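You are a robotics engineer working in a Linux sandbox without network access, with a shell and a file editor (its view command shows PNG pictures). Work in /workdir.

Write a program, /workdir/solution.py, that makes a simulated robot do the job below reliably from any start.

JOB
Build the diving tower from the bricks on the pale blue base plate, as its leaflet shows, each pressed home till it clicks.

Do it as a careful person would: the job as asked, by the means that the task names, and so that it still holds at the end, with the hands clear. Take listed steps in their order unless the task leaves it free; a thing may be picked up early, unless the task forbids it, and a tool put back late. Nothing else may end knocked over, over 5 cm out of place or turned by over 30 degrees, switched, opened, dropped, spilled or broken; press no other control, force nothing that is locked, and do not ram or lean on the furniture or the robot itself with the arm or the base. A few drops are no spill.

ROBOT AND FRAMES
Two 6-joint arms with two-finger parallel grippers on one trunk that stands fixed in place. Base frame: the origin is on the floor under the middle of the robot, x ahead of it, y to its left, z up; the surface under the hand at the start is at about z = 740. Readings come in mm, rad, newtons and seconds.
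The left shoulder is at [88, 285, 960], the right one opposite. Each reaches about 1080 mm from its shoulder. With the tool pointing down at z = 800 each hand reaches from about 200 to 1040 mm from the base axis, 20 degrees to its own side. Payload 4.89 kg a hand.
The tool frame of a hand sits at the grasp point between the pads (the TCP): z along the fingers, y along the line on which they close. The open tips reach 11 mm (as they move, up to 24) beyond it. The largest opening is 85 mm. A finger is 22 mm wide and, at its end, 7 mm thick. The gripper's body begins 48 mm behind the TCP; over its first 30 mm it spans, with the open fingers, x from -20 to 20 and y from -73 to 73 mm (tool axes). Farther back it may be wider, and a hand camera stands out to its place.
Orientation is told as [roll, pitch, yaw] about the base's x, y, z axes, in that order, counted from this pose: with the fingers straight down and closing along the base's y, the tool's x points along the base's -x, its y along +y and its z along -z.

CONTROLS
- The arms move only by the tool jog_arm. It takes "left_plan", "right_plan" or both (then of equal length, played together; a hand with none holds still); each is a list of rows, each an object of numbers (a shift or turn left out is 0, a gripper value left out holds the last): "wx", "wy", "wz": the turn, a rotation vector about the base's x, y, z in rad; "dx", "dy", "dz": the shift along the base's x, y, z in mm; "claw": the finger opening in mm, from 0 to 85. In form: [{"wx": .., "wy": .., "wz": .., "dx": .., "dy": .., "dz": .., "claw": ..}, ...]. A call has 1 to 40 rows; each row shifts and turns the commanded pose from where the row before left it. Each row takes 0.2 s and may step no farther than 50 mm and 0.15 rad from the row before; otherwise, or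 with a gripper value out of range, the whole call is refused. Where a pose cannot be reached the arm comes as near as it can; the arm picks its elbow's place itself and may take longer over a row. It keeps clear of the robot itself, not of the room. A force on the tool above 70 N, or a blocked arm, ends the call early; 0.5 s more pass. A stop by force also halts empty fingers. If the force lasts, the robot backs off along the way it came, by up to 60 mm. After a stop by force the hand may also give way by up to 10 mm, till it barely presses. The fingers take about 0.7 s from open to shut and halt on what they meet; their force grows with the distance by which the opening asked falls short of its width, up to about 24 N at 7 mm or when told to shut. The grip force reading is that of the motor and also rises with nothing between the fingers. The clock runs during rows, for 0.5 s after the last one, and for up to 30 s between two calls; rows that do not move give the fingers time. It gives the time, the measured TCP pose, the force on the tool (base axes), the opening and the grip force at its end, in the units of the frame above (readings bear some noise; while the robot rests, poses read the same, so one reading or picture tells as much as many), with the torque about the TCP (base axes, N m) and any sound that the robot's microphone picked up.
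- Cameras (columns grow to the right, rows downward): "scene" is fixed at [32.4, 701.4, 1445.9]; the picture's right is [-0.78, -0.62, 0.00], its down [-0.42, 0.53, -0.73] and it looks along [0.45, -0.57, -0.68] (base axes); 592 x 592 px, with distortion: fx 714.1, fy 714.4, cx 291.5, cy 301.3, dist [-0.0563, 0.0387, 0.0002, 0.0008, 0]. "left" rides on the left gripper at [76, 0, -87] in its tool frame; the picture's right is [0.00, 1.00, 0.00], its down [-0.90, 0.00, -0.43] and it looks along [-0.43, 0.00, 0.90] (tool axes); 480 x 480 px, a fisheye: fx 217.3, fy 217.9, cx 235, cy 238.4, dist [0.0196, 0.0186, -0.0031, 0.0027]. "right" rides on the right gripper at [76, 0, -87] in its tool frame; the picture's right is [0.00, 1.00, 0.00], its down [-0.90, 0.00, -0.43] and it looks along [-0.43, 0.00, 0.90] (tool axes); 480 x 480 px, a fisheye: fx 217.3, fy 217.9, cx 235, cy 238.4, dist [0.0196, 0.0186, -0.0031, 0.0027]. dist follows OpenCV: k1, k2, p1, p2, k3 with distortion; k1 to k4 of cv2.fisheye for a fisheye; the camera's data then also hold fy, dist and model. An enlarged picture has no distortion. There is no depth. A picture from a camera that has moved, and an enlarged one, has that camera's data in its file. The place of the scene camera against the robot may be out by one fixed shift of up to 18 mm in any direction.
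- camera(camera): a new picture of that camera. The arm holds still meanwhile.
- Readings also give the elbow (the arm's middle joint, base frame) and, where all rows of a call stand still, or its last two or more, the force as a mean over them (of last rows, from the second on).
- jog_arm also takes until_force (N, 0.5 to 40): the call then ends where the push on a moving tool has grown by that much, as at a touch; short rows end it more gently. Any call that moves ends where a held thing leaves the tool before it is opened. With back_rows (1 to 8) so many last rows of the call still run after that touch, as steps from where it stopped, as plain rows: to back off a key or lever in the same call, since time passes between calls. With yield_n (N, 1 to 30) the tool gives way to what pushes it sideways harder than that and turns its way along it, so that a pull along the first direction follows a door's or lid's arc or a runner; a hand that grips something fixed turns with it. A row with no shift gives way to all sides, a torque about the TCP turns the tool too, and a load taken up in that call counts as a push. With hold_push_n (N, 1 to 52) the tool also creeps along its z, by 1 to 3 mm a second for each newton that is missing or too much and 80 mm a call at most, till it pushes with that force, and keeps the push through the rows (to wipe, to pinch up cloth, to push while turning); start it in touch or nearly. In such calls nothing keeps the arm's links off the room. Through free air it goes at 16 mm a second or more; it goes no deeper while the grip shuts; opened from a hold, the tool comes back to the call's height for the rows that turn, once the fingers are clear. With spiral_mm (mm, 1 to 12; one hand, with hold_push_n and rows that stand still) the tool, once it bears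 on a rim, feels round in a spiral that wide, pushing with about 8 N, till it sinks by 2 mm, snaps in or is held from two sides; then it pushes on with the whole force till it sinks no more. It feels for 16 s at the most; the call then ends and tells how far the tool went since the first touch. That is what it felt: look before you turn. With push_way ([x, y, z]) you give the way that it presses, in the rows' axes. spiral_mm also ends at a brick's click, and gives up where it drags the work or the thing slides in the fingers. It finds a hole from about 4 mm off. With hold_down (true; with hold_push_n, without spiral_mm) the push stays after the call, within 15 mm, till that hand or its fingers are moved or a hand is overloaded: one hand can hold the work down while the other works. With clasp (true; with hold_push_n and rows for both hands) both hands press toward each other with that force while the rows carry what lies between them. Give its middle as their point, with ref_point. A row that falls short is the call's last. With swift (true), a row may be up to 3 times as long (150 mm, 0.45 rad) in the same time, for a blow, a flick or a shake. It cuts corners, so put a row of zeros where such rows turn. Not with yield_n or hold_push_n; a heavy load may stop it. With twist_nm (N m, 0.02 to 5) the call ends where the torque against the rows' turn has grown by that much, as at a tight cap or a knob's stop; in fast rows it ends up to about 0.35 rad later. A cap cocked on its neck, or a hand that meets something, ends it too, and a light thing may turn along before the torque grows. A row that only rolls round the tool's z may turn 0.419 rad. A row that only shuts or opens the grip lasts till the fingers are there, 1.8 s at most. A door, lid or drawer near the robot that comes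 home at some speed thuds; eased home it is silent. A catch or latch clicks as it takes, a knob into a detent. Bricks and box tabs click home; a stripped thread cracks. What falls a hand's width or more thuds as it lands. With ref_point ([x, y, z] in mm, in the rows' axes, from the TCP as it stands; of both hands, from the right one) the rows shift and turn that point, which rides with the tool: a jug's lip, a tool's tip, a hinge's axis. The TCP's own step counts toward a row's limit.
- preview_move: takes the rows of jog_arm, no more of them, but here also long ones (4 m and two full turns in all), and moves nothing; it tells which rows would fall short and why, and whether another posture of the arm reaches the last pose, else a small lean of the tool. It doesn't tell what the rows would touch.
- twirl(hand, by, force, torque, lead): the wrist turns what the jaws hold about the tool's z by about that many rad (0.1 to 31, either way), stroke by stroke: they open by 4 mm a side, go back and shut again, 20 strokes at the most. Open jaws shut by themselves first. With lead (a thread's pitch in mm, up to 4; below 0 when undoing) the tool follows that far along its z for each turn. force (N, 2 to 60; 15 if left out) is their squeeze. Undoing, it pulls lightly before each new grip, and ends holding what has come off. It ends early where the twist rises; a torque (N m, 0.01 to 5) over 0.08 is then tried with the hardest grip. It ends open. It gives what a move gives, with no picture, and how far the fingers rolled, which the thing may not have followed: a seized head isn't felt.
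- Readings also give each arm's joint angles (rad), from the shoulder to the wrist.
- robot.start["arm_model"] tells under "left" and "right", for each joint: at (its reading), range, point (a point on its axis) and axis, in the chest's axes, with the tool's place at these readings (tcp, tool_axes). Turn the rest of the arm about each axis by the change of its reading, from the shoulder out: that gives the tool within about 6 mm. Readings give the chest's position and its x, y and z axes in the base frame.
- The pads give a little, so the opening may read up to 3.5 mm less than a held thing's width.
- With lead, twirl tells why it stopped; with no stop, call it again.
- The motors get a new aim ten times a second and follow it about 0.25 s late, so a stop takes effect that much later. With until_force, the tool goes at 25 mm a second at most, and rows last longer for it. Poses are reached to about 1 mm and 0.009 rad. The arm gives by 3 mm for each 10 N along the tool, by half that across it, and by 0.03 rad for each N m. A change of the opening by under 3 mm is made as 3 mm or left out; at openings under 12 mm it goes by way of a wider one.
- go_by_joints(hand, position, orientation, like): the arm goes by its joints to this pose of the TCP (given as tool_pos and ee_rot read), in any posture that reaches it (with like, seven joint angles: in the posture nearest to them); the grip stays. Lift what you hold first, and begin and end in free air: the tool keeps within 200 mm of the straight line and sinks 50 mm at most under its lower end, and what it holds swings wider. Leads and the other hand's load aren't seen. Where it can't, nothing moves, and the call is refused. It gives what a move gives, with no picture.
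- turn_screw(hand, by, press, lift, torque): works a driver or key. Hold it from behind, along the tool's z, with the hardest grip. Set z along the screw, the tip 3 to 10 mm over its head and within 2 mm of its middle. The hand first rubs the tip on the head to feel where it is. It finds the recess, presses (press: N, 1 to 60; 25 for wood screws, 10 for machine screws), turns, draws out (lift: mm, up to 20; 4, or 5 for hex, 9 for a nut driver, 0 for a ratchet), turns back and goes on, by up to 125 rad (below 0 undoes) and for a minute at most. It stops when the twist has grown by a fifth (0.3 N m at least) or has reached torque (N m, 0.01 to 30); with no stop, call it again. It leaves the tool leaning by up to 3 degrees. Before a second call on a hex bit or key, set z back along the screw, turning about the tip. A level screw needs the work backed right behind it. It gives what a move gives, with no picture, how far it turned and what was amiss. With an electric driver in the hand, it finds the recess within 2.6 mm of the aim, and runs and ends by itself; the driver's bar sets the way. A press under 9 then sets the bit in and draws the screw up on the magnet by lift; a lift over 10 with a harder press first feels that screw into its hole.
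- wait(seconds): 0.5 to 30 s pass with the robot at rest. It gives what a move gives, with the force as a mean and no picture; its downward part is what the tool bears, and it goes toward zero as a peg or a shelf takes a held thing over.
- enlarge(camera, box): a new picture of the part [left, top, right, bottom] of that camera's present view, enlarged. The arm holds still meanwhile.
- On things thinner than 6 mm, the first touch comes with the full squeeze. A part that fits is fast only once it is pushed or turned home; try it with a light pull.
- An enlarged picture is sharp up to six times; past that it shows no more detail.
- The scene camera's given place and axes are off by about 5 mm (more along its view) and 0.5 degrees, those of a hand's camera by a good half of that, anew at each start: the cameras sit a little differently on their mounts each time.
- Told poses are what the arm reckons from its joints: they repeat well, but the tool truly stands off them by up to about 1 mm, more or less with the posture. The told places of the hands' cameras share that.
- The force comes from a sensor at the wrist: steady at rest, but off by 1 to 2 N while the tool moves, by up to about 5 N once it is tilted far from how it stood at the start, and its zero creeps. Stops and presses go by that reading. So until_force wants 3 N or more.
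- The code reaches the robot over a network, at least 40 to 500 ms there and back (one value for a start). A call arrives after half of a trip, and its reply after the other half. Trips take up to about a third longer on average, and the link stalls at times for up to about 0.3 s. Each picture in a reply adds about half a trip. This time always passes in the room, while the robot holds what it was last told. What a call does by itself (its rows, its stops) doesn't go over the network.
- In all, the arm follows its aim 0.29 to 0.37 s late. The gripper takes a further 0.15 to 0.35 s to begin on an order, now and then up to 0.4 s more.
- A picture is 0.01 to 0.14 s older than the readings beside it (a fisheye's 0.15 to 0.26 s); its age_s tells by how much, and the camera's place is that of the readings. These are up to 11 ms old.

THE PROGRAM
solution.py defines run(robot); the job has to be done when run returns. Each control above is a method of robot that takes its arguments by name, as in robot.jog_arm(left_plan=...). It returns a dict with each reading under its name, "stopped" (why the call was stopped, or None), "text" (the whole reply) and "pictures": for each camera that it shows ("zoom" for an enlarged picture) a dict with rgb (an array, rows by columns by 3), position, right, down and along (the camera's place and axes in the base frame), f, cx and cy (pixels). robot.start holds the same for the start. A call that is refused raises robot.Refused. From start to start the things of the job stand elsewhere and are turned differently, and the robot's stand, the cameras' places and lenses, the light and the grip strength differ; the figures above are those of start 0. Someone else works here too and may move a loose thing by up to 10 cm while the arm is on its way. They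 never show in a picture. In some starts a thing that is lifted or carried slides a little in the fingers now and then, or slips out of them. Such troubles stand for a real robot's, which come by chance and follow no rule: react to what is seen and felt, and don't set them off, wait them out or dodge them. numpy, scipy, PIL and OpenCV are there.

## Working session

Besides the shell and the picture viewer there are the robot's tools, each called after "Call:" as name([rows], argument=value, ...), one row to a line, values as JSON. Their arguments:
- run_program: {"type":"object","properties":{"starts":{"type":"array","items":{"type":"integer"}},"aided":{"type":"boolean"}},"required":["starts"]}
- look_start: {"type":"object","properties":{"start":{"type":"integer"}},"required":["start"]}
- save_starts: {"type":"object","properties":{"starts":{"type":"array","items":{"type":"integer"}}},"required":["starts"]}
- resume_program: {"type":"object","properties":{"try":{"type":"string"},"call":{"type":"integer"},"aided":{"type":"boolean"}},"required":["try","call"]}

Start 0 reads:
time: 0.0
left_tool_pos: [563.7, 386.6, 1035.8]
left_ee_rot: [0.0, 0.0, 0.0]
left_wrist_force: [0.0, 0.0, 0.0]
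left_torque: [0.0, 0.0, 0.0]
left_width: 85.1
left_finger_force: 0.0
left_joint angles: [-0.202, 0.023, 0.0, 1.826, 1.848, 1.571, -0.202]
left_elbow: [71.0, 415.1, 1385.1]
right_tool_pos: [574.2, -187.5, 1066.7]
right_ee_rot: [0.0, 0.0, 0.0]
right_wrist_force: [0.0, 0.0, 0.0]
right_torque: [0.0, 0.0, 0.0]
right_width: 85.1
right_finger_force: 0.1
right_joint angles: [0.185, 0.148, 0.0, 1.606, 1.754, 1.571, 0.185]
right_elbow: [119.9, -402.0, 1380.1]
chest position: [-0.0, 0.1, 959.8]
chest axes: [[1.0, 0.0, 0.0], [0.0, 1.0, 0.0], [0.0, 0.0, 1.0]]
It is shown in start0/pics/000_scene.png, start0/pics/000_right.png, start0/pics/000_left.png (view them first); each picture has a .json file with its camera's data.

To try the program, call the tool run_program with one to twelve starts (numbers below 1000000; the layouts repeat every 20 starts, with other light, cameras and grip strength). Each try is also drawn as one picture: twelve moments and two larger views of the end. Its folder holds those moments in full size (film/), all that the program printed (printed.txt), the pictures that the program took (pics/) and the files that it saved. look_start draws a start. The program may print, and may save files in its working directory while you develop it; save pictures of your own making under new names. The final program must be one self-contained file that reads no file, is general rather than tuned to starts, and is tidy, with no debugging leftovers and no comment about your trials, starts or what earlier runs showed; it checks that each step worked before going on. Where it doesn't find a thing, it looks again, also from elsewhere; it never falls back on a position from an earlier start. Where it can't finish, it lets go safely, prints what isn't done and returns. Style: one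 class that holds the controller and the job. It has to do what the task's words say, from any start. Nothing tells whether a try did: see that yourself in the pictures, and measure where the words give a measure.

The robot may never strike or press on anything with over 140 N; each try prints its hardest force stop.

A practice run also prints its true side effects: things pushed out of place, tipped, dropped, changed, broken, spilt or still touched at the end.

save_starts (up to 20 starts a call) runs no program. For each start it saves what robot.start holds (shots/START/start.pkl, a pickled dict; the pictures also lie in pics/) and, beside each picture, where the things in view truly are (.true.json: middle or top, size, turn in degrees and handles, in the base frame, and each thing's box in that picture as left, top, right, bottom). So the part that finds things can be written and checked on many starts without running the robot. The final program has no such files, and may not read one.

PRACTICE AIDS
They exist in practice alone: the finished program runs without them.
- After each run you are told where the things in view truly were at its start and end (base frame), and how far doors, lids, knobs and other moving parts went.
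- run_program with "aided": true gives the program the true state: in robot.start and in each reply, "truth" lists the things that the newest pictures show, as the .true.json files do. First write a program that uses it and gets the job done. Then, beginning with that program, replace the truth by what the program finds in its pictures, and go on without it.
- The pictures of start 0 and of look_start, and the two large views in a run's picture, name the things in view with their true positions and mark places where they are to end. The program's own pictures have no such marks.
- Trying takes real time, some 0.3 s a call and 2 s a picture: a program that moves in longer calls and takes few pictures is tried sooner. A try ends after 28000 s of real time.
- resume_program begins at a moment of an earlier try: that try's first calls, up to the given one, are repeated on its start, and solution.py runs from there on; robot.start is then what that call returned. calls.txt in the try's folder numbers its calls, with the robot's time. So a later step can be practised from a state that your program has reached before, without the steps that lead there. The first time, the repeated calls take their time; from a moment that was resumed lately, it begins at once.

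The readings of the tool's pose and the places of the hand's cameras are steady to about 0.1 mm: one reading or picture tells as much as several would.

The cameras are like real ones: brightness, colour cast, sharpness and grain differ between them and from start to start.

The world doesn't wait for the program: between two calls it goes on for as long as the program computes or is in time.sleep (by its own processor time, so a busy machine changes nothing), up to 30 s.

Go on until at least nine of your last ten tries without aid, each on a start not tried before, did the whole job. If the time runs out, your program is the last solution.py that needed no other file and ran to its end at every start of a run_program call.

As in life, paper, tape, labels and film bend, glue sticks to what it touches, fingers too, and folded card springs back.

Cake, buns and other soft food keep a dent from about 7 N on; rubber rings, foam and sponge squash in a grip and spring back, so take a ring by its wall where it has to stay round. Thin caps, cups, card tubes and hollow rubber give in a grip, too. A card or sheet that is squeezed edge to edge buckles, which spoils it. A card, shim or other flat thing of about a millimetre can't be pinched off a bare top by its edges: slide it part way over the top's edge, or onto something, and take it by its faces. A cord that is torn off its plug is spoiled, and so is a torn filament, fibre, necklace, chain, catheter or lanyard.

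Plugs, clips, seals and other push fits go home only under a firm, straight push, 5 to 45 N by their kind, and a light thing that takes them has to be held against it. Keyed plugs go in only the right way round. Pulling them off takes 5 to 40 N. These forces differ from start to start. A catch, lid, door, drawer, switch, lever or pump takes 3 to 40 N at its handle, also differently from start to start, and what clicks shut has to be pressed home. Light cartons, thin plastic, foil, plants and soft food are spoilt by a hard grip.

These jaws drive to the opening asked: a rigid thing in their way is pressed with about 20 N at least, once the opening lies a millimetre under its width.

```bash
cd /workdir; ls -laR . | head -50; cat start0/pics/*.json; nproc; free -g; python3 -c "import cv2, scipy, numpy; print(cv2.__version__, scipy.__version__, numpy.__version__)"
```

```text
.:
total 16
drwxr-xr-x  4 agent agent 4096 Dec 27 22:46 .
drwxr-xr-x 22 root  root  4096 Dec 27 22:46 ..
drwxr-xr-x  2 agent agent 4096 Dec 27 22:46 pics
drwxr-xr-x  3 agent agent 4096 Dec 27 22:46 start0

./pics:
total 8
drwxr-xr-x 2 agent agent 4096 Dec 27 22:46 .
drwxr-xr-x 4 agent agent 4096 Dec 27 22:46 ..

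./start0:
total 12
drwxr-xr-x 3 agent agent 4096 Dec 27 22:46 .
drwxr-xr-x 4 agent agent 4096 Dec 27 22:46 ..
drwxr-xr-x 2 agent agent 4096 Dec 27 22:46 pics

./start0/pics:
total 1232
drwxr-xr-x 2 agent agent   4096 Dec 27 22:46 .
drwxr-xr-x 3 agent agent   4096 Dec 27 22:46 ..
-rw-r--r-- 1 agent agent    267 Jan  1  1970 000_left.json
-rw-r--r-- 1 agent agent 323364 Jan  1  1970 000_left.png
-rw-r--r-- 1 agent agent    271 Jan  1  1970 000_right.json
-rw-r--r-- 1 agent agent 375512 Jan  1  1970 000_right.png
-rw-r--r-- 1 agent agent    273 Jan  1  1970 000_scene.json
-rw-r--r-- 1 agent agent 537015 Jan  1  1970 000_scene.png
{"position": [487.1, 387.2, 1121.9], "right": [0.0005, 1.0, 0.0002], "down": [0.9024, -0.0005, 0.4308], "along": [0.4308, -0.0, -0.9024], "f": 217.3, "cx": 235.0, "cy": 238.4, "fy": 217.9, "dist": [0.0196, 0.0186, -0.0031, 0.0027], "model": "fisheye", "age_s": 0.217}{"position": [498.3, -187.8, 1153.5], "right": [0.0002, 1.0, -0.0008], "down": [0.9027, 0.0002, 0.4304], "along": [0.4304, -0.0007, -0.9027], "f": 217.3, "cx": 235.0, "cy": 238.4, "fy": 217.9, "dist": [0.0196, 0.0186, -0.0031, 0.0027], "model": "fisheye", "age_s": 0.222}{"position": [32.4, 701.4, 1445.9], "right": [-0.7836, -0.6213, 0.0], "down": [-0.4237, 0.5343, -0.7314], "along": [0.4544, -0.5731, -0.6819], "f": 714.1, "cx": 291.5, "cy": 301.3, "fy": 714.4, "dist": [-0.0563, 0.0387, 0.0002, 0.0008, 0], "model": "radial", "age_s": 0.06}2
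               total        used        free      shared  buff/cache   available
Mem:               3           0           3           0           0           3
Swap:              0           0           0
4.12.0 1.16.1 2.3.5
```

View /workdir/start0/pics/000_scene.png

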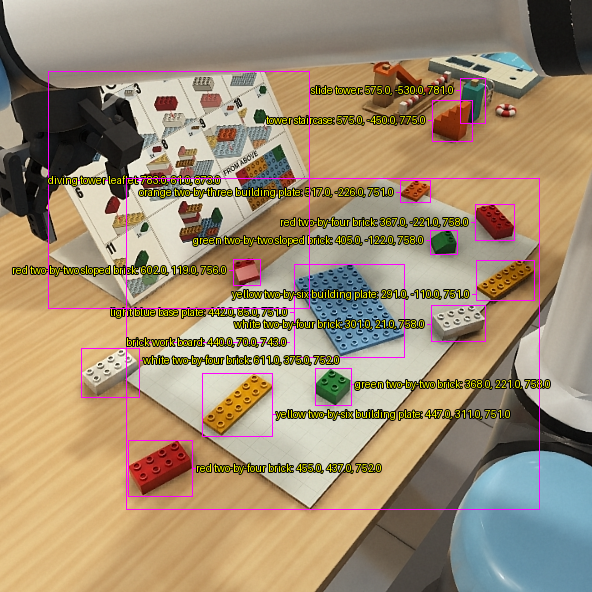

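View /workdir/start0/pics/000_right.png

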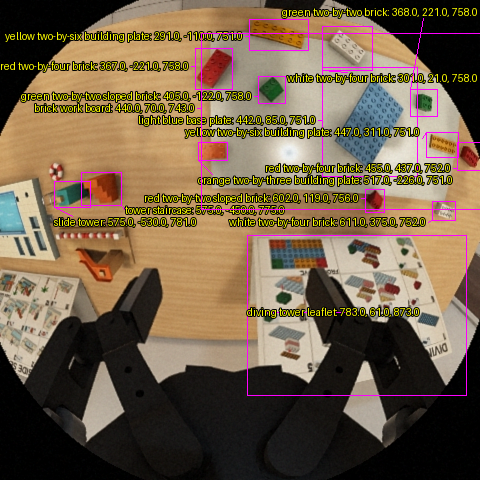

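View /workdir/start0/pics/000_left.png

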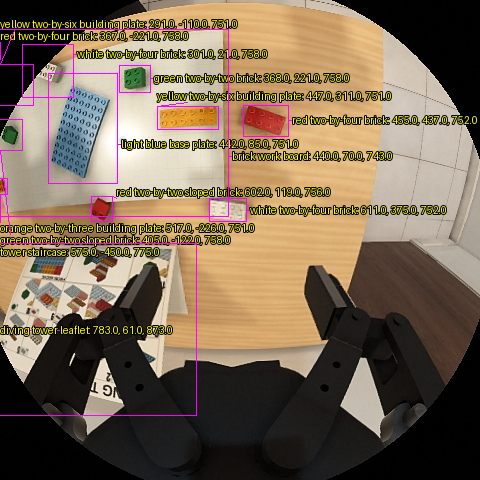

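Call:
save_starts(starts=[0,1,2,3,4,5,6,7,8,9,10,11,12,13,14,15,16,17,18,19])

```text
shots/0: start.pkl, pics/000_scene.true.json, pics/000_right.true.json, pics/000_left.true.json
shots/1: start.pkl, pics/000_scene.true.json, pics/000_right.true.json, pics/000_left.true.json
shots/2: start.pkl, pics/000_scene.true.json, pics/000_right.true.json, pics/000_left.true.json
shots/3: start.pkl, pics/000_scene.true.json, pics/000_right.true.json, pics/000_left.true.json
shots/4: start.pkl, pics/000_scene.true.json, pics/000_right.true.json, pics/000_left.true.json
shots/5: start.pkl, pics/000_scene.true.json, pics/000_right.true.json, pics/000_left.true.json
shots/6: start.pkl, pics/000_scene.true.json, pics/000_right.true.json, pics/000_left.true.json
shots/7: start.pkl, pics/000_scene.true.json, pics/000_right.true.json, pics/000_left.true.json
shots/8: start.pkl, pics/000_scene.true.json, pics/000_right.true.json, pics/000_left.true.json
shots/9: start.pkl, pics/000_scene.true.json, pics/000_right.true.json, pics/000_left.true.json
shots/10: start.pkl, pics/000_scene.true.json, pics/000_right.true.json, pics/000_left.true.json
shots/11: start.pkl, pics/000_scene.true.json, pics/000_right.true.json, pics/000_left.true.json
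shots/12: start.pkl, pics/000_scene.true.json, pics/000_right.true.json, pics/000_left.true.json
shots/13: start.pkl, pics/000_scene.true.json, pics/000_right.true.json, pics/000_left.true.json
shots/14: start.pkl, pics/000_scene.true.json, pics/000_right.true.json, pics/000_left.true.json
shots/15: start.pkl, pics/000_scene.true.json, pics/000_right.true.json, pics/000_left.true.json
shots/16: start.pkl, pics/000_scene.true.json, pics/000_right.true.json, pics/000_left.true.json
shots/17: start.pkl, pics/000_scene.true.json, pics/000_right.true.json, pics/000_left.true.json
shots/18: start.pkl, pics/000_scene.true.json, pics/000_right.true.json, pics/000_left.true.json
shots/19: start.pkl, pics/000_scene.true.json, pics/000_right.true.json, pics/000_left.true.json
```

Call:
look_start(start=1)

```text
time: 0.0
left_tool_pos: [546.9, 121.7, 987.5]
left_ee_rot: [0.0, 0.0, 0.0]
left_wrist_force: [0.0, 0.0, 0.0]
left_torque: [0.0, 0.0, 0.0]
left_width: 85.1
left_finger_force: 0.1
left_joint angles: [0.312, 0.216, 0.0, 1.733, 1.951, 1.571, 0.314]
left_elbow: [144.9, 384.9, 1374.9]
right_tool_pos: [605.0, -449.4, 1047.2]
right_ee_rot: [0.0, -0.002, 0.0]
right_wrist_force: [0.0, 0.0, 0.0]
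right_torque: [0.0, 0.0, 0.0]
right_width: 85.1
right_finger_force: 0.1
right_joint angles: [-0.304, 0.113, 0.0, 1.698, 1.812, 1.571, -0.302]
right_elbow: [108.0, -428.0, 1382.0]
chest position: [0.1, -0.1, 960.1]
chest axes: [[1.0, 0.0004, 0.0], [-0.0004, 1.0, 0.0], [0.0, 0.0, 1.0]]
pictures: runs/002_start1/pics/000_scene.png, runs/002_start1/pics/000_right.png, runs/002_start1/pics/000_left.png
```

```bash
cd /workdir; ls shots/0 shots/0/pics; cat shots/0/pics/000_scene.true.json; python3 -c "
import pickle
s=pickle.load(open('shots/0/start.pkl','rb'))
for k,v in s.items():
    if k=='pictures':
        for c,p in v.items(): print(c,{a:(b if a!='rgb' else b.shape) for a,b in p.items()})
    else: print(k,':',v)
"
```

```text
shots/0:
pics
start.pkl

shots/0/pics:
000_left.json
000_left.png
000_left.true.json
000_right.json
000_right.png
000_right.true.json
000_scene.json
000_scene.png
000_scene.true.json
{"time_s": 0.0, "things": [{"name": "light blue base plate", "centre": [442.0, 85.0, 751.0], "size": [160.0, 96.0, 11.0], "yaw": 151.0, "tilt": 0, "foot_top_z": [746.0, 757.0], "box": [294, 264, 404, 357]}, {"name": "white two-by-four brick", "centre": [301.0, 21.0, 758.0], "size": [64.0, 32.0, 23.0], "yaw": -121.0, "tilt": 0, "foot_top_z": [746.0, 769.0], "box": [431, 305, 485, 341]}, {"name": "red two-by-four brick", "centre": [455.0, 437.0, 752.0], "size": [64.0, 32.0, 23.0], "yaw": 73.0, "tilt": 0, "foot_top_z": [740.0, 763.0], "box": [128, 440, 192, 496]}, {"name": "white two-by-four brick", "centre": [611.0, 375.0, 752.0], "size": [64.0, 32.0, 23.0], "yaw": 82.0, "tilt": 0, "foot_top_z": [740.0, 763.0], "box": [81, 348, 139, 397]}, {"name": "yellow two-by-six building plate", "centre": [447.0, 311.0, 751.0], "size": [96.0, 32.0, 11.0], "yaw": -90.0, "tilt": 0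, "foot_top_z": [746.0, 757.0], "box": [202, 373, 272, 436]}, {"name": "red two-by-two sloped brick", "centre": [602.0, 119.0, 756.0], "size": [32.0, 32.0, 23.0], "yaw": 145.0, "tilt": 11, "foot_top_z": [740.0, 771.0], "box": [233, 259, 260, 285]}, {"name": "red two-by-four brick", "centre": [367.0, -221.0, 758.0], "size": [64.0, 32.0, 23.0], "yaw": 147.0, "tilt": 0, "foot_top_z": [746.0, 769.0], "box": [475, 204, 514, 240]}, {"name": "yellow two-by-six building plate", "centre": [291.0, -110.0, 751.0], "size": [96.0, 32.0, 11.0], "yaw": -102.0, "tilt": 0, "foot_top_z": [746.0, 757.0], "box": [476, 260, 534, 300]}, {"name": "orange two-by-three building plate", "centre": [517.0, -226.0, 751.0], "size": [48.0, 32.0, 11.0], "yaw": 92.0, "tilt": 0, "foot_top_z": [746.0, 757.0], "box": [400, 180, 430, 202]}, {"name": "green two-by-two brick", "centre": [368.0, 221.0, 758.0], "size": [32.0, 32.0, 23.0], "yaw": -180.0, "tilt": 0, "foot_top_z": [746.0, 769.0], "box": [315, 368, 351, 405]}, {"name": "green two-by-two sloped brick", "centre": [405.0, -122.0, 758.0], "size": [32.0, 32.0, 23.0], "yaw": 46.0, "tilt": 0, "foot_top_z": [746.0, 769.0], "box": [430, 230, 457, 254]}, {"name": "tower staircase", "centre": [575.0, -450.0, 775.0], "size": [32.0, 56.0, 70.0], "yaw": -90.0, "tilt": 0, "foot_top_z": [740.0, 810.0], "box": [432, 100, 472, 141]}, {"name": "diving tower leaflet", "centre": [783.0, 61.0, 873.0], "size": [420.0, 193.0, 265.0], "yaw": -90.0, "tilt": 0, "foot_top_z": [740.0, 1005.0], "box": [48, 71, 309, 308]}, {"name": "brick work board", "centre": [440.0, 70.0, 743.0], "size": [600.0, 300.0, 6.0], "yaw": -90.0, "tilt": 0, "foot_top_z": [740.0, 746.0], "box": [126, 178, 539, 509]}, {"name": "slide tower", "centre": [575.0, -530.0, 781.0], "size": [32.0, 32.0, 82.0],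 "yaw": -90.0, "tilt": 0, "foot_top_z": [740.0, 822.0], "box": [460, 78, 485, 123]}]}stopped : None
text : time: 0.0
left_tool_pos: [563.7, 386.6, 1035.8]
left_ee_rot: [0.0, 0.0, 0.0]
left_wrist_force: [0.0, 0.0, 0.0]
left_torque: [0.0, 0.0, 0.0]
left_width: 85.1
left_finger_force: 0.0
left_joint angles: [-0.202, 0.023, 0.0, 1.826, 1.848, 1.571, -0.202]
left_elbow: [71.0, 415.1, 1385.1]
right_tool_pos: [574.2, -187.5, 1066.7]
right_ee_rot: [0.0, 0.0, 0.0]
right_wrist_force: [0.0, 0.0, 0.0]
right_torque: [0.0, 0.0, 0.0]
right_width: 85.1
right_finger_force: 0.1
right_joint angles: [0.185, 0.148, 0.0, 1.606, 1.754, 1.571, 0.185]
right_elbow: [119.9, -402.0, 1380.1]
chest position: [-0.0, 0.1, 959.8]
chest axes: [[1.0, 0.0, 0.0], [0.0, 1.0, 0.0], [0.0, 0.0, 1.0]]
time : 0.0
left_tool_pos : [563.7, 386.6, 1035.8]
left_ee_rot : [0.0, 0.0, 0.0]
left_wrist_force : [0.0, 0.0, 0.0]
left_torque : [0.0, 0.0, 0.0]
left_width : 85.1
left_finger_force : 0.0
left_joint angles : [-0.202, 0.023, 0.0, 1.826, 1.848, 1.571, -0.202]
left_elbow : [71.0, 415.1, 1385.1]
right_tool_pos : [574.2, -187.5, 1066.7]
right_ee_rot : [0.0, 0.0, 0.0]
right_wrist_force : [0.0, 0.0, 0.0]
right_torque : [0.0, 0.0, 0.0]
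right_width : 85.1
right_finger_force : 0.1
right_joint angles : [0.185, 0.148, 0.0, 1.606, 1.754, 1.571, 0.185]
right_elbow : [119.9, -402.0, 1380.1]
chest position : [-0.0, 0.1, 959.8]
chest axes : [[1.0, 0.0, 0.0], [0.0, 1.0, 0.0], [0.0, 0.0, 1.0]]
scene {'position': array([  32.4,  701.4, 1445.9]), 'right': array([-0.7836, -0.6213,  0.    ]), 'down': array([-0.4237,  0.5343, -0.7314]), 'along': array([ 0.4544, -0.5731, -0.6819]), 'f': 714.1, 'cx': 291.5, 'cy': 301.3, 'fy': 714.4, 'dist': array([-0.0563,  0.0387,  0.0002,  0.0008,  0.    ]), 'model': 'radial', 'age_s': 0.06, 'rgb': (592, 592, 3)}
right {'position': array([ 498.3, -187.8, 1153.5]), 'right': array([ 2.e-04,  1.e+00, -8.e-04]), 'down': array([9.027e-01, 2.000e-04, 4.304e-01]), 'along': array([ 4.304e-01, -7.000e-04, -9.027e-01]), 'f': 217.3, 'cx': 235.0, 'cy': 238.4, 'fy': 217.9, 'dist': array([ 0.0196,  0.0186, -0.0031,  0.0027]), 'model': 'fisheye', 'age_s': 0.222, 'rgb': (480, 480, 3)}
left {'position': array([ 487.1,  387.2, 1121.9]), 'right': array([5.e-04, 1.e+00, 2.e-04]), 'down': array([ 9.024e-01, -5.000e-04,  4.308e-01]), 'along': array([ 0.4308, -0.    , -0.9024]), 'f': 217.3, 'cx': 235.0, 'cy': 238.4, 'fy': 217.9, 'dist': array([ 0.0196,  0.0186, -0.0031,  0.0027]), 'model': 'fisheye', 'age_s': 0.217, 'rgb': (480, 480, 3)}
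arm_model : {'left': {'at': [-0.20246, 0.02251, 0.0, 1.82527, 1.84848, 1.57097, -0.20263], 'range': [[-2.96706, 2.96706], [-1.65806, 1.95477], [0.0, 0.0], [0.03491, 2.86234], [-1.15192, 4.76475], [-2.96706, 2.96706], [-3.05433, 3.05433]], 'point': [[60.0, 420.0, 0.0], [87.8, 284.8, 0.0], [87.8, 284.8, 0.0], [70.8, 415.1, 424.9], [440.1, 490.9, 317.7], [465.7, 366.5, 317.7], [563.7, 386.6, 217.8]], 'axis': [[0.0, 0.0, -1.0], [-0.2011, 0.9796, 0.0], [0.0, 0.0, 0.0], [-0.2011, 0.9796, 0.0], [0.2011, -0.9796, 0.0], [0.9796, 0.2011, 0.0008], [-0.0007, -0.0004, 1.0]], 'slides': [False, False, False, False, False, False, False], 'tcp': [563.8, 386.7, 75.8], 'tool_axes': [[-1.0, 0.0001, -0.0007], [0.0001, 1.0, 0.0004], [0.0007, 0.0004, -1.0]]}, 'right': {'at': [0.185, 0.14835, 0.0, 1.60658, 1.75475, 1.57115, 0.18466], 'range': [[-2.96706, 2.96706], [-1.65806, 1.95477], [0.0, 0.0], [0.03491, 2.86234], [-1.15192, 4.76475], [-2.96706, 2.96706], [-3.05433, 3.05433]], 'point': [[60.0, -420.0, 0.0], [34.6, -284.4, 0.0], [34.6, -284.4, 0.0], [120.4, -401.6, 420.3], [499.2, -330.6, 348.6], [475.9, -205.8, 348.6], [574.2, -187.5, 248.6]], 'axis': [[0.0, 0.0, 1.0], [-0.184, 0.9829, 0.0], [0.0, 0.0, 0.0], [-0.184, 0.9829, 0.0], [0.184, -0.9829, 0.0], [-0.9829, -0.184, 0.0001], [0.0, -0.0004, -1.0]], 'slides': [False, False, False, False, False, False, False], 'tcp': [574.2, -187.5, 106.6], 'tool_axes': [[-1.0, -0.0003, 0.0], [-0.0003, 1.0, -0.0004], [0.0, -0.0004, -1.0]]}}
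```

View /workdir/runs/002_start1/pics/000_scene.png

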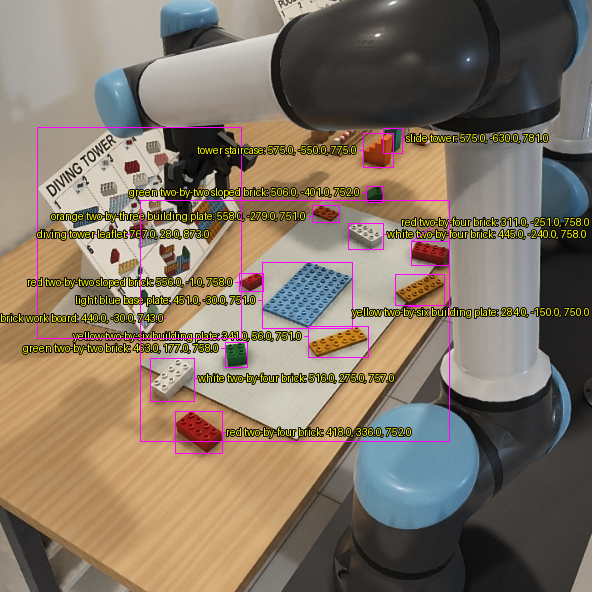

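```bash
cd /workdir; mkdir -p dev; cat > dev/summ.py <<'E'
import json,glob,pickle,numpy as np,cv2
for s in range(20):
    T={}
    for c in ['scene','left','right']:
        for t in json.load(open(f'shots/{s}/pics/000_{c}.true.json'))['things']:
            T[(t['name'],tuple(t['centre']))]=t
    st=pickle.load(open(f'shots/{s}/start.pkl','rb'))
    print('== start',s,st['left_tool_pos'],st['right_tool_pos'],st['pictures']['scene']['position'],st['chest position'])
    for k in sorted(T):
        t=T[k]
        print('   ',t['name'][:34].ljust(34),[int(x) for x in t['centre']],int(t['yaw']),t['tilt'] or '', [int(x) for x in t['size']] if 'two' not in t['name'] else '')
E
python3 dev/summ.py | head -170
python3 - <<'E'
import pickle,numpy as np,cv2
ims=[pickle.load(open(f'/workdir/shots/{s}/start.pkl','rb'))['pictures']['scene']['rgb'] for s in range(20)]
for k in range(0,20,6):
    a=ims[k:k+6]
    while len(a)<6: a.append(a[0]*0)
    cv2.imwrite(f'/workdir/dev/scenes{k}.png',np.vstack([np.hstack(a[:3]),np.hstack(a[3:])])[...,::-1])
E
```

```text
== start 0 [563.7, 386.6, 1035.8] [574.2, -187.5, 1066.7] [  32.4  701.4 1445.9] [-0.0, 0.1, 959.8]
    brick work board                   [440, 70, 743] -90  [600, 300, 6]
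    diving tower leaflet               [783, 61, 873] -90  [420, 193, 265]
    green two-by-two brick             [368, 221, 758] -180  
    green two-by-two sloped brick      [405, -122, 758] 46  
    light blue base plate              [442, 85, 751] 151  [160, 96, 11]
    orange two-by-three building plate [517, -226, 751] 92  
    red two-by-four brick              [367, -221, 758] 147  
    red two-by-four brick              [455, 437, 752] 73  
    red two-by-two sloped brick        [602, 119, 756] 145 11 
    slide tower                        [575, -530, 781] -90  [32, 32, 82]
    tower staircase                    [575, -450, 775] -90  [32, 56, 70]
    white two-by-four brick            [301, 21, 758] -121  
    white two-by-four brick            [611, 375, 752] 82  
    yellow two-by-six building plate   [291, -110, 751] -102  
    yellow two-by-six building plate   [447, 311, 751] -90  
== start 1 [546.9, 121.7, 987.5] [605.0, -449.4, 1047.2] [ -97.8  898.3 1595.9] [0.1, -0.1, 960.1]
    brick work board                   [440, -30, 743] -90  [600, 300, 6]
    diving tower leaflet               [767, 28, 873] -78  [420, 193, 265]
    green two-by-two brick             [463, 177, 758] -47  
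    green two-by-two sloped brick      [506, -401, 752] 33  
    light blue base plate              [451, -30, 751] -89  [160, 96, 11]
    orange two-by-three building plate [558, -279, 751] 175  
    red two-by-four brick              [311, -251, 758] 9  
    red two-by-four brick              [418, 336, 752] 171  
    red two-by-two sloped brick        [556, -1, 758] -15  
    slide tower                        [575, -630, 781] -90  [32, 32, 82]
    tower staircase                    [575, -550, 775] -90  [32, 56, 70]
    water chute                        [738, -617, 788] -90  [140, 36, 84]
    white two-by-four brick            [445, -240, 758] 164  
    white two-by-four brick            [516, 275, 757] 84 9 
    yellow two-by-six building plate   [284, -150, 750] -109 10 
    yellow two-by-six building plate   [341, 56, 751] -122  
== start 2 [552.9, 371.4, 996.3] [550.1, -108.3, 1062.8] [  153.2 -1019.2  1162.3] [-0.1, 0.0, 960.1]
    brick work board                   [503, 133, 743] -94  [600, 300, 6]
    diving tower leaflet               [828, 60, 873] -82  [420, 193, 265]
    green two-by-two brick             [431, 328, 758] -82  
    green two-by-two sloped brick      [334, -103, 758] 31 17 
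    light blue base plate              [488, 156, 751] 177  [160, 96, 11]
    orange two-by-three building plate [598, -78, 751] 24  
    red two-by-four brick              [550, 380, 758] -106  
    red two-by-four brick              [572, -237, 752] 7  
    red two-by-two sloped brick        [606, 364, 758] 17  
    tower staircase                    [625, -400, 775] -90  [32, 56, 70]
    white two-by-four brick            [334, 124, 756] -42 7 
    white two-by-four brick            [652, 128, 758] -49  
    yellow two-by-six building plate   [394, -66, 751] -92  
    yellow two-by-six building plate   [555, 272, 751] 28  
== start 3 [519.1, 441.8, 1085.5] [559.0, -38.7, 996.9] [ -17.6  620.1 1414.8] [0.0, -0.1, 959.9]
    brick work board                   [478, 123, 743] -92  [600, 300, 6]
    diving tower leaflet               [828, 35, 873] -91  [420, 193, 265]
    green two-by-two brick             [318, 354, 755] -109 11 
    green two-by-two sloped brick      [357, -133, 758] 162  
    light blue base plate              [489, 123, 751] -91  [160, 96, 11]
    orange two-by-three building plate [664, 248, 745] -161  
    red two-by-four brick              [426, 416, 758] 143  
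    red two-by-four brick              [576, -197, 756] -135 7 
    red two-by-two sloped brick        [619, 69, 758] 100  
    tower staircase                    [625, -400, 775] -90  [32, 56, 70]
    white two-by-four brick            [369, -33, 758] 159  
    white two-by-four brick            [641, 378, 757] 84 18 
    yellow two-by-six building plate   [341, 208, 751] 107  
    yellow two-by-six building plate   [550, 394, 751] 15  
== start 4 [613.5, 229.3, 1024.5] [597.4, -208.6, 1018.0] [ 247.5 -145.  1715.4] [-0.0, 0.0, 959.9]
    brick work board                   [489, 23, 743] -90  [600, 300, 6]
    diving tower leaflet               [830, 106, 873] -78  [420, 193, 265]
    green two-by-two brick             [387, 200, 758] 101  
    green two-by-two sloped brick      [480, -318, 752] -4  
    light blue base plate              [500, 23, 751] -89  [160, 96, 11]
    orange two-by-three building plate [640, -158, 751] 151 12 
    red two-by-four brick              [378, 322, 758] 96  
    red two-by-four brick              [478, -216, 758] -4  
    red two-by-two sloped brick        [598, 49, 758] 124  
    slide tower                        [625, -580, 781] -90  [32, 32, 82]
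    tower staircase                    [625, -500, 775] -90  [32, 56, 70]
    white two-by-four brick            [506, -129, 758] -27  
    white two-by-four brick            [636, 246, 758] 80  
    yellow two-by-six building plate   [337, 86, 751] -23 7 
    yellow two-by-six building plate   [430, 353, 749] -92 4 
== start 5 [609.1, 440.1, 1020.8] [640.8, -143.0, 1017.0] [ 292.2 -735.4 1355.1] [0.0, -0.0, 960.1]
    brick work board                   [390, 70, 743] -90  [600, 300, 6]
    diving tower leaflet               [724, 60, 873] -83  [420, 193, 265]
    green two-by-two brick             [357, 427, 752] -106  
    green two-by-two sloped brick      [222, -108, 755] 61 9 
    light blue base plate              [376, 171, 751] -176  [160, 96, 11]
    orange two-by-three building plate [503, -166, 751] 94  
    red two-by-four brick              [218, 9, 755] -105 8 
    red two-by-four brick              [279, 307, 758] -121  
    red two-by-two sloped brick        [499, 127, 758] 54  
    tower staircase                    [525, -450, 775] -90  [32, 56, 70]
    water chute                        [688, -517, 788] -90  [140, 36, 84]
    white two-by-four brick            [362, -134, 758] 139  
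    white two-by-four brick            [551, 197, 756] 11 8 
    wooden parts holder                [660, -525, 784] -90  [200, 105, 88]
    yellow two-by-six building plate   [248, 175, 751] 90  
    yellow two-by-six building plate   [338, -264, 748] 148 5 
== start 6 [477.8, 483.4, 1074.3] [559.4, -34.1, 1018.6] [ 138.2 -124.8 1731.3] [-0.1, -0.1, 959.9]
    brick work board                   [423, 84, 743] -88  [600, 300, 6]
    diving tower leaflet               [740, -12, 873] -90  [420, 193, 265]
    green two-by-two brick             [444, 280, 758] -45  
    green two-by-two sloped brick      [362, -214, 758] -81  
    light blue base plate              [414, 117, 751] 63  [160, 96, 11]
    orange two-by-three building plate [587, 78, 749] 46 8 
    red two-by-four brick              [284, 51, 758] 53  
    red two-by-four brick              [312, 311, 758] -36  
    red two-by-two sloped brick        [549, 377, 758] -137  
    white two-by-four brick            [277, 154, 758] 15  
    white two-by-four brick            [574, 214, 757] 168 9 
    yellow two-by-six building plate   [302, -136, 751] 71  
    yellow two-by-six building plate   [387, 436, 745] 174  
== start 7 [647.0, 224.6, 1072.2] [515.6, -220.6, 1049.4] [ 121.8  686.  1379.4] [-0.0, 0.2, 960.0]
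    brick work board                   [540, 20, 743] -90  [600, 300, 6]
    diving tower leaflet               [871, -30, 873] -78  [420, 193, 265]
    green two-by-two brick             [568, 377, 752] -82  
    green two-by-two sloped brick      [483, -289, 756] 18 13 
    light blue base plate              [541, 81, 751] -99  [160, 96, 11]
    orange two-by-three building plate [641, -193, 751] -129  
    red two-by-four brick              [382, 201, 756] 102 13 
    red two-by-four brick              [539, -106, 758] 49  
    red two-by-two sloped brick        [715, 233, 752] -73  
    tower staircase                    [675, -500, 775] -90  [32, 56, 70]
    white two-by-four brick            [419, -46, 758] 53  
    white two-by-four brick            [660, 75, 758] -3  
    yellow two-by-six building plate   [394, 59, 751] -4  
    yellow two-by-six building plate   [423, -207, 751] -146  
== start 8 [549.7, 110.8, 1083.6] [645.7, -416.9, 985.4] [ 205.9  676.1 1414.5] [-0.2, 0.2, 960.0]
    beaded lane line                   [625, -675, 763] -90  [188, 12, 30]
    diving tower leaflet               [705, -186, 873] -96  [420, 193, 265]
    green two-by-two brick             [354, 140, 758] -145  
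    green two-by-two sloped brick      [341, -319, 758] 137  
    light blue base plate              [396, -22, 751] -104  [160, 96, 11]
    orange two-by-three building plate [544, -289, 750] 155 9 
    red two-by-four brick              [328, 282, 752] -161  
    red two-by-four brick              [430, -192, 758] 83  
    red two-by-two sloped brick        [485, 231, 757] -121 14 
    tower staircase                    [525, -600, 775] -90  [32, 56, 70]
    water chute                        [688, -667, 788] -90  [140, 36, 84]
    white two-by-four brick            [259, -89, 758] -10  
    white two-by-four brick            [519, 133, 758] -88  
    wooden parts holder                [660, -675, 784] -90  [200, 105, 88]
    yellow two-by-six building plate   [260, -204, 751] -141  
    yellow two-by-six building plate   [270, -11, 751] -42  
== start 9 [566.8, 220.9, 1089.3] [605.6, -264.6, 1001.2] [  99.5  563.  1350.9] [0.1, 0.0, 959.9]
    brick work board                   [741, 29, 743] -89  [600, 300, 6]
    green two-by-two brick             [810, 387, 752] 94  
    green two-by-two sloped brick      [579, -200, 755] 11 14 
    light blue base plate              [720, 173, 751] 20  [160, 96, 11]
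    orange two-by-three building plate [904, -173, 749] 84 12 
    red two-by-four brick              [611, 2, 758] 85  
    red two-by-four brick              [830, -353, 752] 122  
    red two-by-two sloped brick        [884, 325, 758] 35 1 
    tower staircase                    [875, -500, 775] -90  [32, 56, 70]
    white two-by-four brick            [582, -86, 756] -112 10 
    white two-by-four brick            [878, 108, 758] -75  
    yellow two-by-six building plate   [591, 168, 751] -94  
    yellow two-by-six building plate   [607, 377, 745] 114  
== start 10 [622.0, 255.2, 1061.1] [673.7, -358.2, 1045.2] [  84.4 -633.4 1441.6] [-0.1, 0.1, 960.1]
    beaded lane line                   [775, -625, 763] -90  [188, 12, 30]
    green two-by-two brick             [378, 48, 756] -120 11 
    green two-by-two sloped brick      [471, -294, 758] 160  
    light blue base plate              [551, -30, 751] -89  [160, 96, 11]
    orange two-by-three building plate [710, 125, 749] -128 7 
    red two-by-four brick              [380, 271, 755] -138 12 
    red two-by-four brick              [575, -191, 758] -89  
    red two-by-two sloped brick        [611, 283, 755] 68 11 
    slide tower                        [675, -630, 781] -90  [32, 32, 82]
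    tower staircase                    [675, -550, 775] -90  [32, 56, 70]
    water chute                        [838, -617, 788] -90  [140, 36, 84]
    white two-by-four brick            [444, 114, 758] 110  
    white two-by-four brick            [757, 263, 752] -112  
```

View /workdir/dev/scenes0.png

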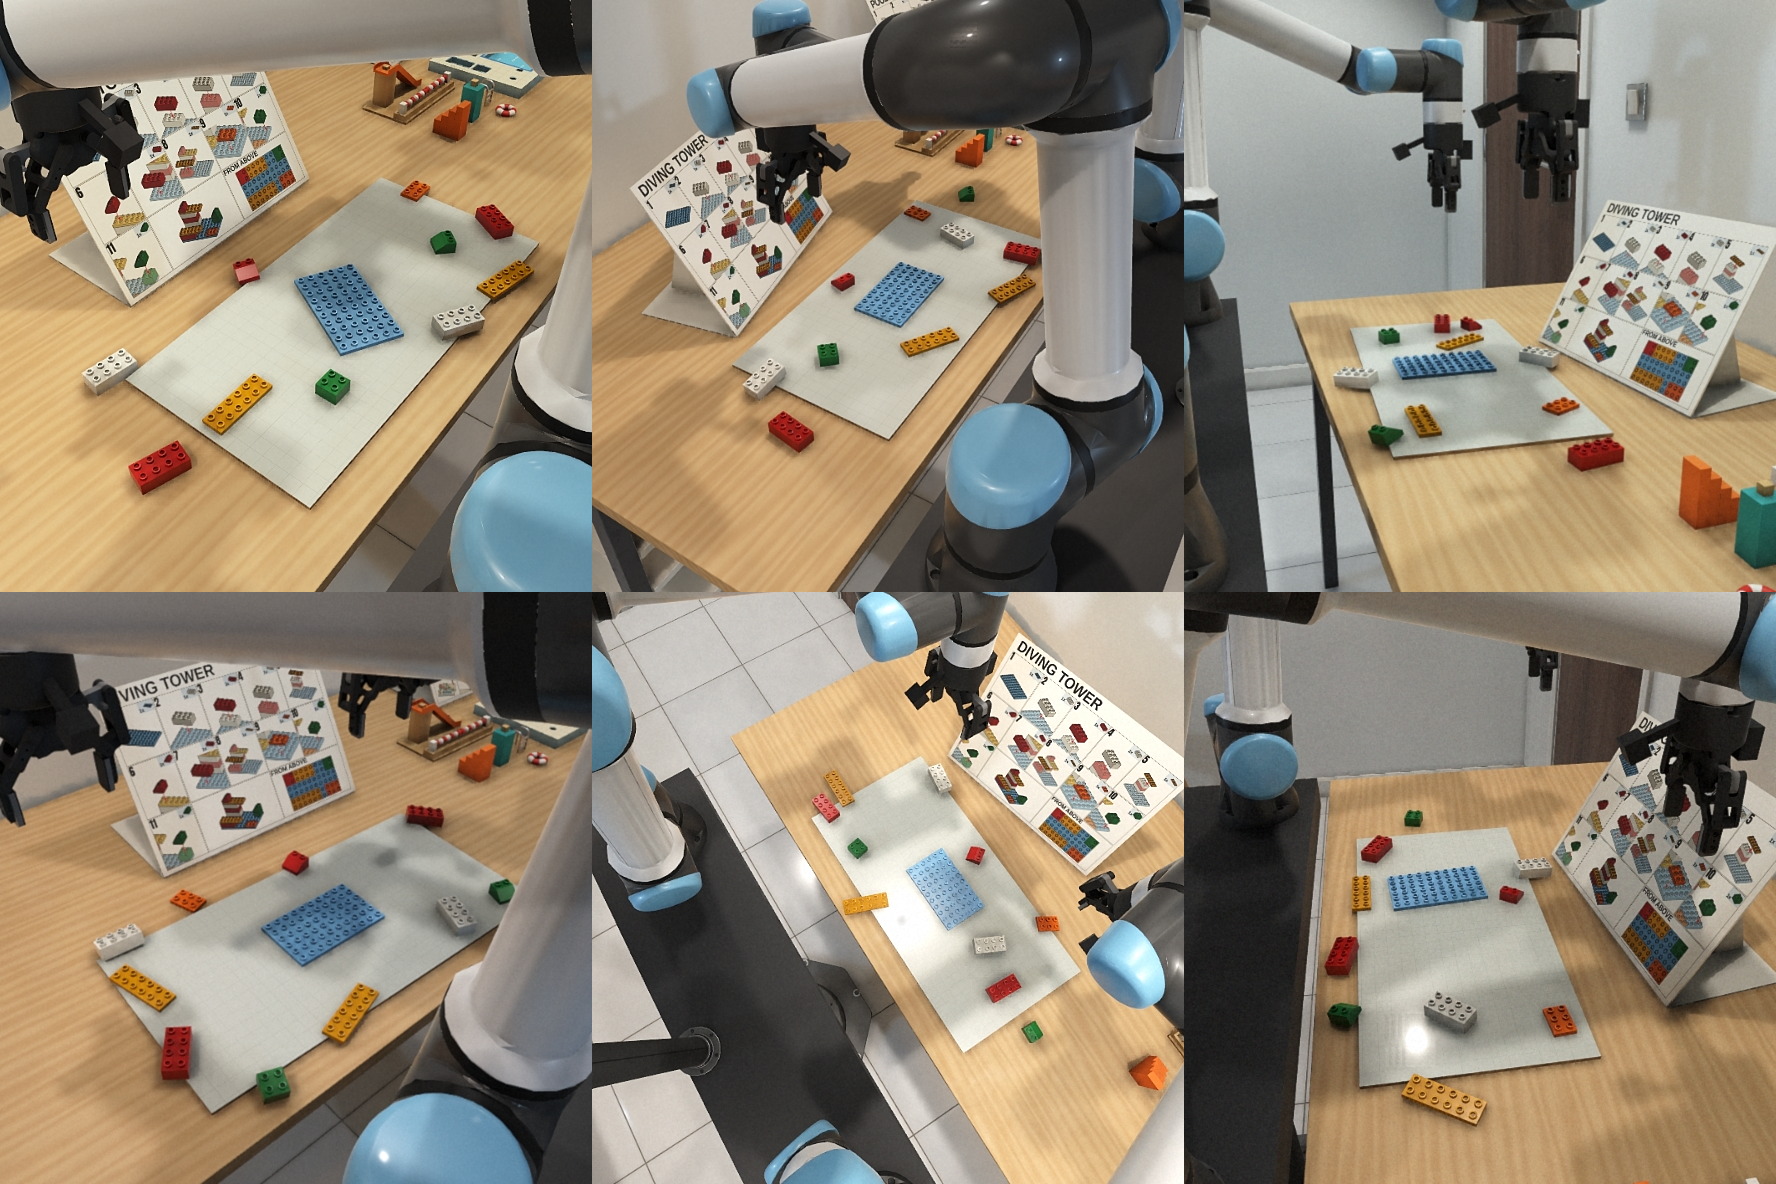

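```bash
cd /workdir; python3 dev/summ.py | tail -n +171 | grep -v -E "slide tower|chute|holder|beaded"
```

```text
    yellow two-by-six building plate   [376, 150, 749] 98 10 
    yellow two-by-six building plate   [431, -132, 751] 60  
== start 11 [536.1, 163.0, 1085.0] [523.7, -318.0, 998.4] [  59.4 -191.  2122.2] [-0.1, 0.1, 960.0]
    brick work board                   [440, -80, 743] -90  [600, 300, 6]
    diving tower leaflet               [764, -36, 873] -92  [420, 193, 265]
    green two-by-two brick             [276, -116, 755] -157 11 
    green two-by-two sloped brick      [310, -308, 758] -28  
    light blue base plate              [413, -56, 751] 106  [160, 96, 11]
    orange two-by-three building plate [596, -96, 750] 101 14 
    red two-by-four brick              [384, 292, 752] -2  
    red two-by-four brick              [429, -242, 758] -111  
    red two-by-two sloped brick        [621, 192, 752] -127  
    tower staircase                    [575, -600, 775] -90  [32, 56, 70]
    white two-by-four brick            [317, 11, 758] -89  
    white two-by-four brick            [611, -10, 755] -68 8 
    yellow two-by-six building plate   [462, -422, 749] -100 4 
    yellow two-by-six building plate   [589, 274, 745] 14  
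== start 12 [611.4, 387.9, 1081.7] [556.7, -64.6, 1020.2] [ 117.5  794.1 1333.8] [-0.1, 0.1, 960.1]
    brick work board                   [440, 70, 743] -90  [600, 300, 6]
    diving tower leaflet               [769, 48, 873] -89  [420, 193, 265]
    green two-by-two brick             [301, 70, 758] 156  
    green two-by-two sloped brick      [399, -291, 752] 38  
    light blue base plate              [424, 178, 751] 180  [160, 96, 11]
    orange two-by-three building plate [579, -89, 751] 58  
    red two-by-four brick              [367, 332, 758] 117  
    red two-by-four brick              [440, -60, 758] 43  
    red two-by-two sloped brick        [677, 360, 752] -78  
    white two-by-four brick            [538, -287, 752] 86  
    white two-by-four brick            [614, 28, 755] -131 6 
    yellow two-by-six building plate   [334, -7, 751] -36  
    yellow two-by-six building plate   [359, 426, 745] 33  
== start 13 [647.9, 248.2, 1053.3] [618.5, -229.0, 1020.4] [ 178.5 -116.6 1738.6] [-0.1, 0.1, 960.0]
    brick work board                   [440, -30, 743] -90  [600, 300, 6]
    diving tower leaflet               [770, 73, 873] -91  [420, 193, 265]
    green two-by-two brick             [311, 192, 758] -158  
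    green two-by-two sloped brick      [266, -187, 752] -158  
    light blue base plate              [462, -23, 751] 158  [160, 96, 11]
    orange two-by-three building plate [609, -37, 749] -178 8 
    red two-by-four brick              [352, -186, 758] 161  
    red two-by-four brick              [470, 219, 758] -150  
    red two-by-two sloped brick        [606, 207, 755] -153 15 
    tower staircase                    [575, -550, 775] -90  [32, 56, 70]
    white two-by-four brick            [359, -305, 758] 155  
    white two-by-four brick            [604, 124, 756] -60 8 
    yellow two-by-six building plate   [279, 105, 750] -162 6 
    yellow two-by-six building plate   [315, -29, 751] 119  
== start 14 [539.2, 152.7, 1037.5] [549.6, -443.9, 1034.9] [ 142.6  689.1 1375.6] [-0.0, 0.1, 960.0]
    diving tower leaflet               [712, -58, 873] -86  [420, 193, 265]
    green two-by-two brick             [514, 264, 752] 0  
    green two-by-two sloped brick      [337, -324, 758] 94  
    light blue base plate              [401, -80, 751] -89  [160, 96, 11]
    orange two-by-three building plate [488, -390, 750] -108 9 
    red two-by-four brick              [266, -144, 758] -156  
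    red two-by-four brick              [328, 218, 758] -51  
    red two-by-two sloped brick        [565, 180, 752] 173  
    tower staircase                    [525, -600, 775] -90  [32, 56, 70]
    white two-by-four brick            [230, -293, 756] -180 9 
    white two-by-four brick            [512, -15, 758] 118  
    yellow two-by-six building plate   [282, -34, 751] 88  
    yellow two-by-six building plate   [446, 278, 745] 94  
== start 15 [673.9, 184.1, 1031.0] [634.1, -327.2, 1007.0] [ -174.  -1178.7  1926.4] [0.1, -0.2, 960.1]
    brick work board                   [483, -77, 743] -91  [600, 300, 6]
    diving tower leaflet               [817, -185, 873] -86  [420, 193, 265]
    green two-by-two brick             [660, 277, 752] -93  
    green two-by-two sloped brick      [321, -237, 756] -91 16 
    light blue base plate              [493, -77, 751] -90  [160, 96, 11]
    orange two-by-three building plate [628, -301, 751] -11  
    red two-by-four brick              [356, -70, 758] -168  
    red two-by-four brick              [539, 163, 758] -145  
    red two-by-two sloped brick        [594, -72, 758] -11  
    tower staircase                    [625, -600, 775] -90  [32, 56, 70]
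    white two-by-four brick            [476, -221, 758] -72  
    white two-by-four brick            [712, 148, 752] 120  
    yellow two-by-six building plate   [369, 48, 751] -152  
    yellow two-by-six building plate   [387, -202, 751] 107  
== start 16 [571.3, 186.8, 1056.7] [666.4, -416.0, 1033.3] [9.0000e-01 7.0880e+02 1.4141e+03] [-0.2, -0.0, 960.0]
    green two-by-two brick             [289, 309, 752] -112  
    green two-by-two sloped brick      [300, 7, 758] -13  
    light blue base plate              [401, -30, 751] -89  [160, 96, 11]
    orange two-by-three building plate [456, -159, 751] -20  
    red two-by-four brick              [220, 4, 755] -102 13 
    red two-by-four brick              [280, -238, 758] -11  
    red two-by-two sloped brick        [536, -43, 758] -27  
    tower staircase                    [525, -550, 775] -90  [32, 56, 70]
    white two-by-four brick            [246, -94, 758] -20  
    white two-by-four brick            [532, 82, 758] 31  
    yellow two-by-six building plate   [344, -304, 751] -21  
    yellow two-by-six building plate   [442, 284, 750] -98 5 
== start 17 [539.5, 153.0, 982.9] [514.7, -300.3, 1090.5] [  97.4 1281.6 1731.5] [0.0, 0.0, 960.0]
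    brick work board                   [690, -30, 743] -90  [600, 300, 6]
    green two-by-two brick             [819, 330, 752] 42  
    green two-by-two sloped brick      [564, -114, 758] -83  
    light blue base plate              [673, 4, 751] -14  [160, 96, 11]
    orange two-by-three building plate [804, -236, 751] 170  
    red two-by-four brick              [595, 122, 758] -3  
    red two-by-four brick              [633, -304, 758] 5  
    red two-by-two sloped brick        [805, -22, 758] 48  
    white two-by-four brick            [521, -276, 756] 9 7 
    white two-by-four brick            [866, 75, 755] 168 6 
    yellow two-by-six building plate   [515, 0, 745] -87  
    yellow two-by-six building plate   [541, 321, 745] -128  
== start 18 [498.9, 451.6, 1042.2] [560.1, -4.7, 1089.7] [-229.5 -144.9 1453.2] [-0.1, 0.0, 960.0]
    brick work board                   [390, 120, 743] -90  [600, 300, 6]
    diving tower leaflet               [723, 171, 873] -104  [420, 193, 265]
    green two-by-two brick             [282, 493, 752] -137  
    green two-by-two sloped brick      [274, 81, 758] -45  
    light blue base plate              [398, 138, 751] -80  [160, 96, 11]
    orange two-by-three building plate [529, -79, 751] 43  
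    red two-by-four brick              [248, 276, 758] 76  
    red two-by-four brick              [395, -36, 758] 151  
    red two-by-two sloped brick        [499, 33, 758] -153  
    white two-by-four brick            [243, 151, 758] -72  
    white two-by-four brick            [534, 244, 758] -86  
    yellow two-by-six building plate   [227, -22, 750] 52 6 
    yellow two-by-six building plate   [383, 318, 751] 40  
== start 19 [634.9, 192.8, 1007.8] [620.9, -275.6, 994.3] [ 185.4   34.7 1784.9] [0.0, 0.1, 960.1]
    diving tower leaflet               [703, -65, 873] -90  [420, 193, 265]
    green two-by-two brick             [233, 271, 756] -168 14 
    green two-by-two sloped brick      [435, -186, 758] 160  
    light blue base plate              [401, -30, 751] -89  [160, 96, 11]
    orange two-by-three building plate [491, -303, 751] -89  
    red two-by-four brick              [220, 51, 756] 24 6 
    red two-by-four brick              [292, -76, 758] -53  
    red two-by-two sloped brick        [571, -22, 752] -107  
    tower staircase                    [525, -550, 775] -90  [32, 56, 70]
    white two-by-four brick            [214, -124, 755] -60 6 
    white two-by-four brick            [534, 84, 758] 38  
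    yellow two-by-six building plate   [278, -230, 751] 45  
    yellow two-by-six building plate   [378, 334, 745] 148  
```

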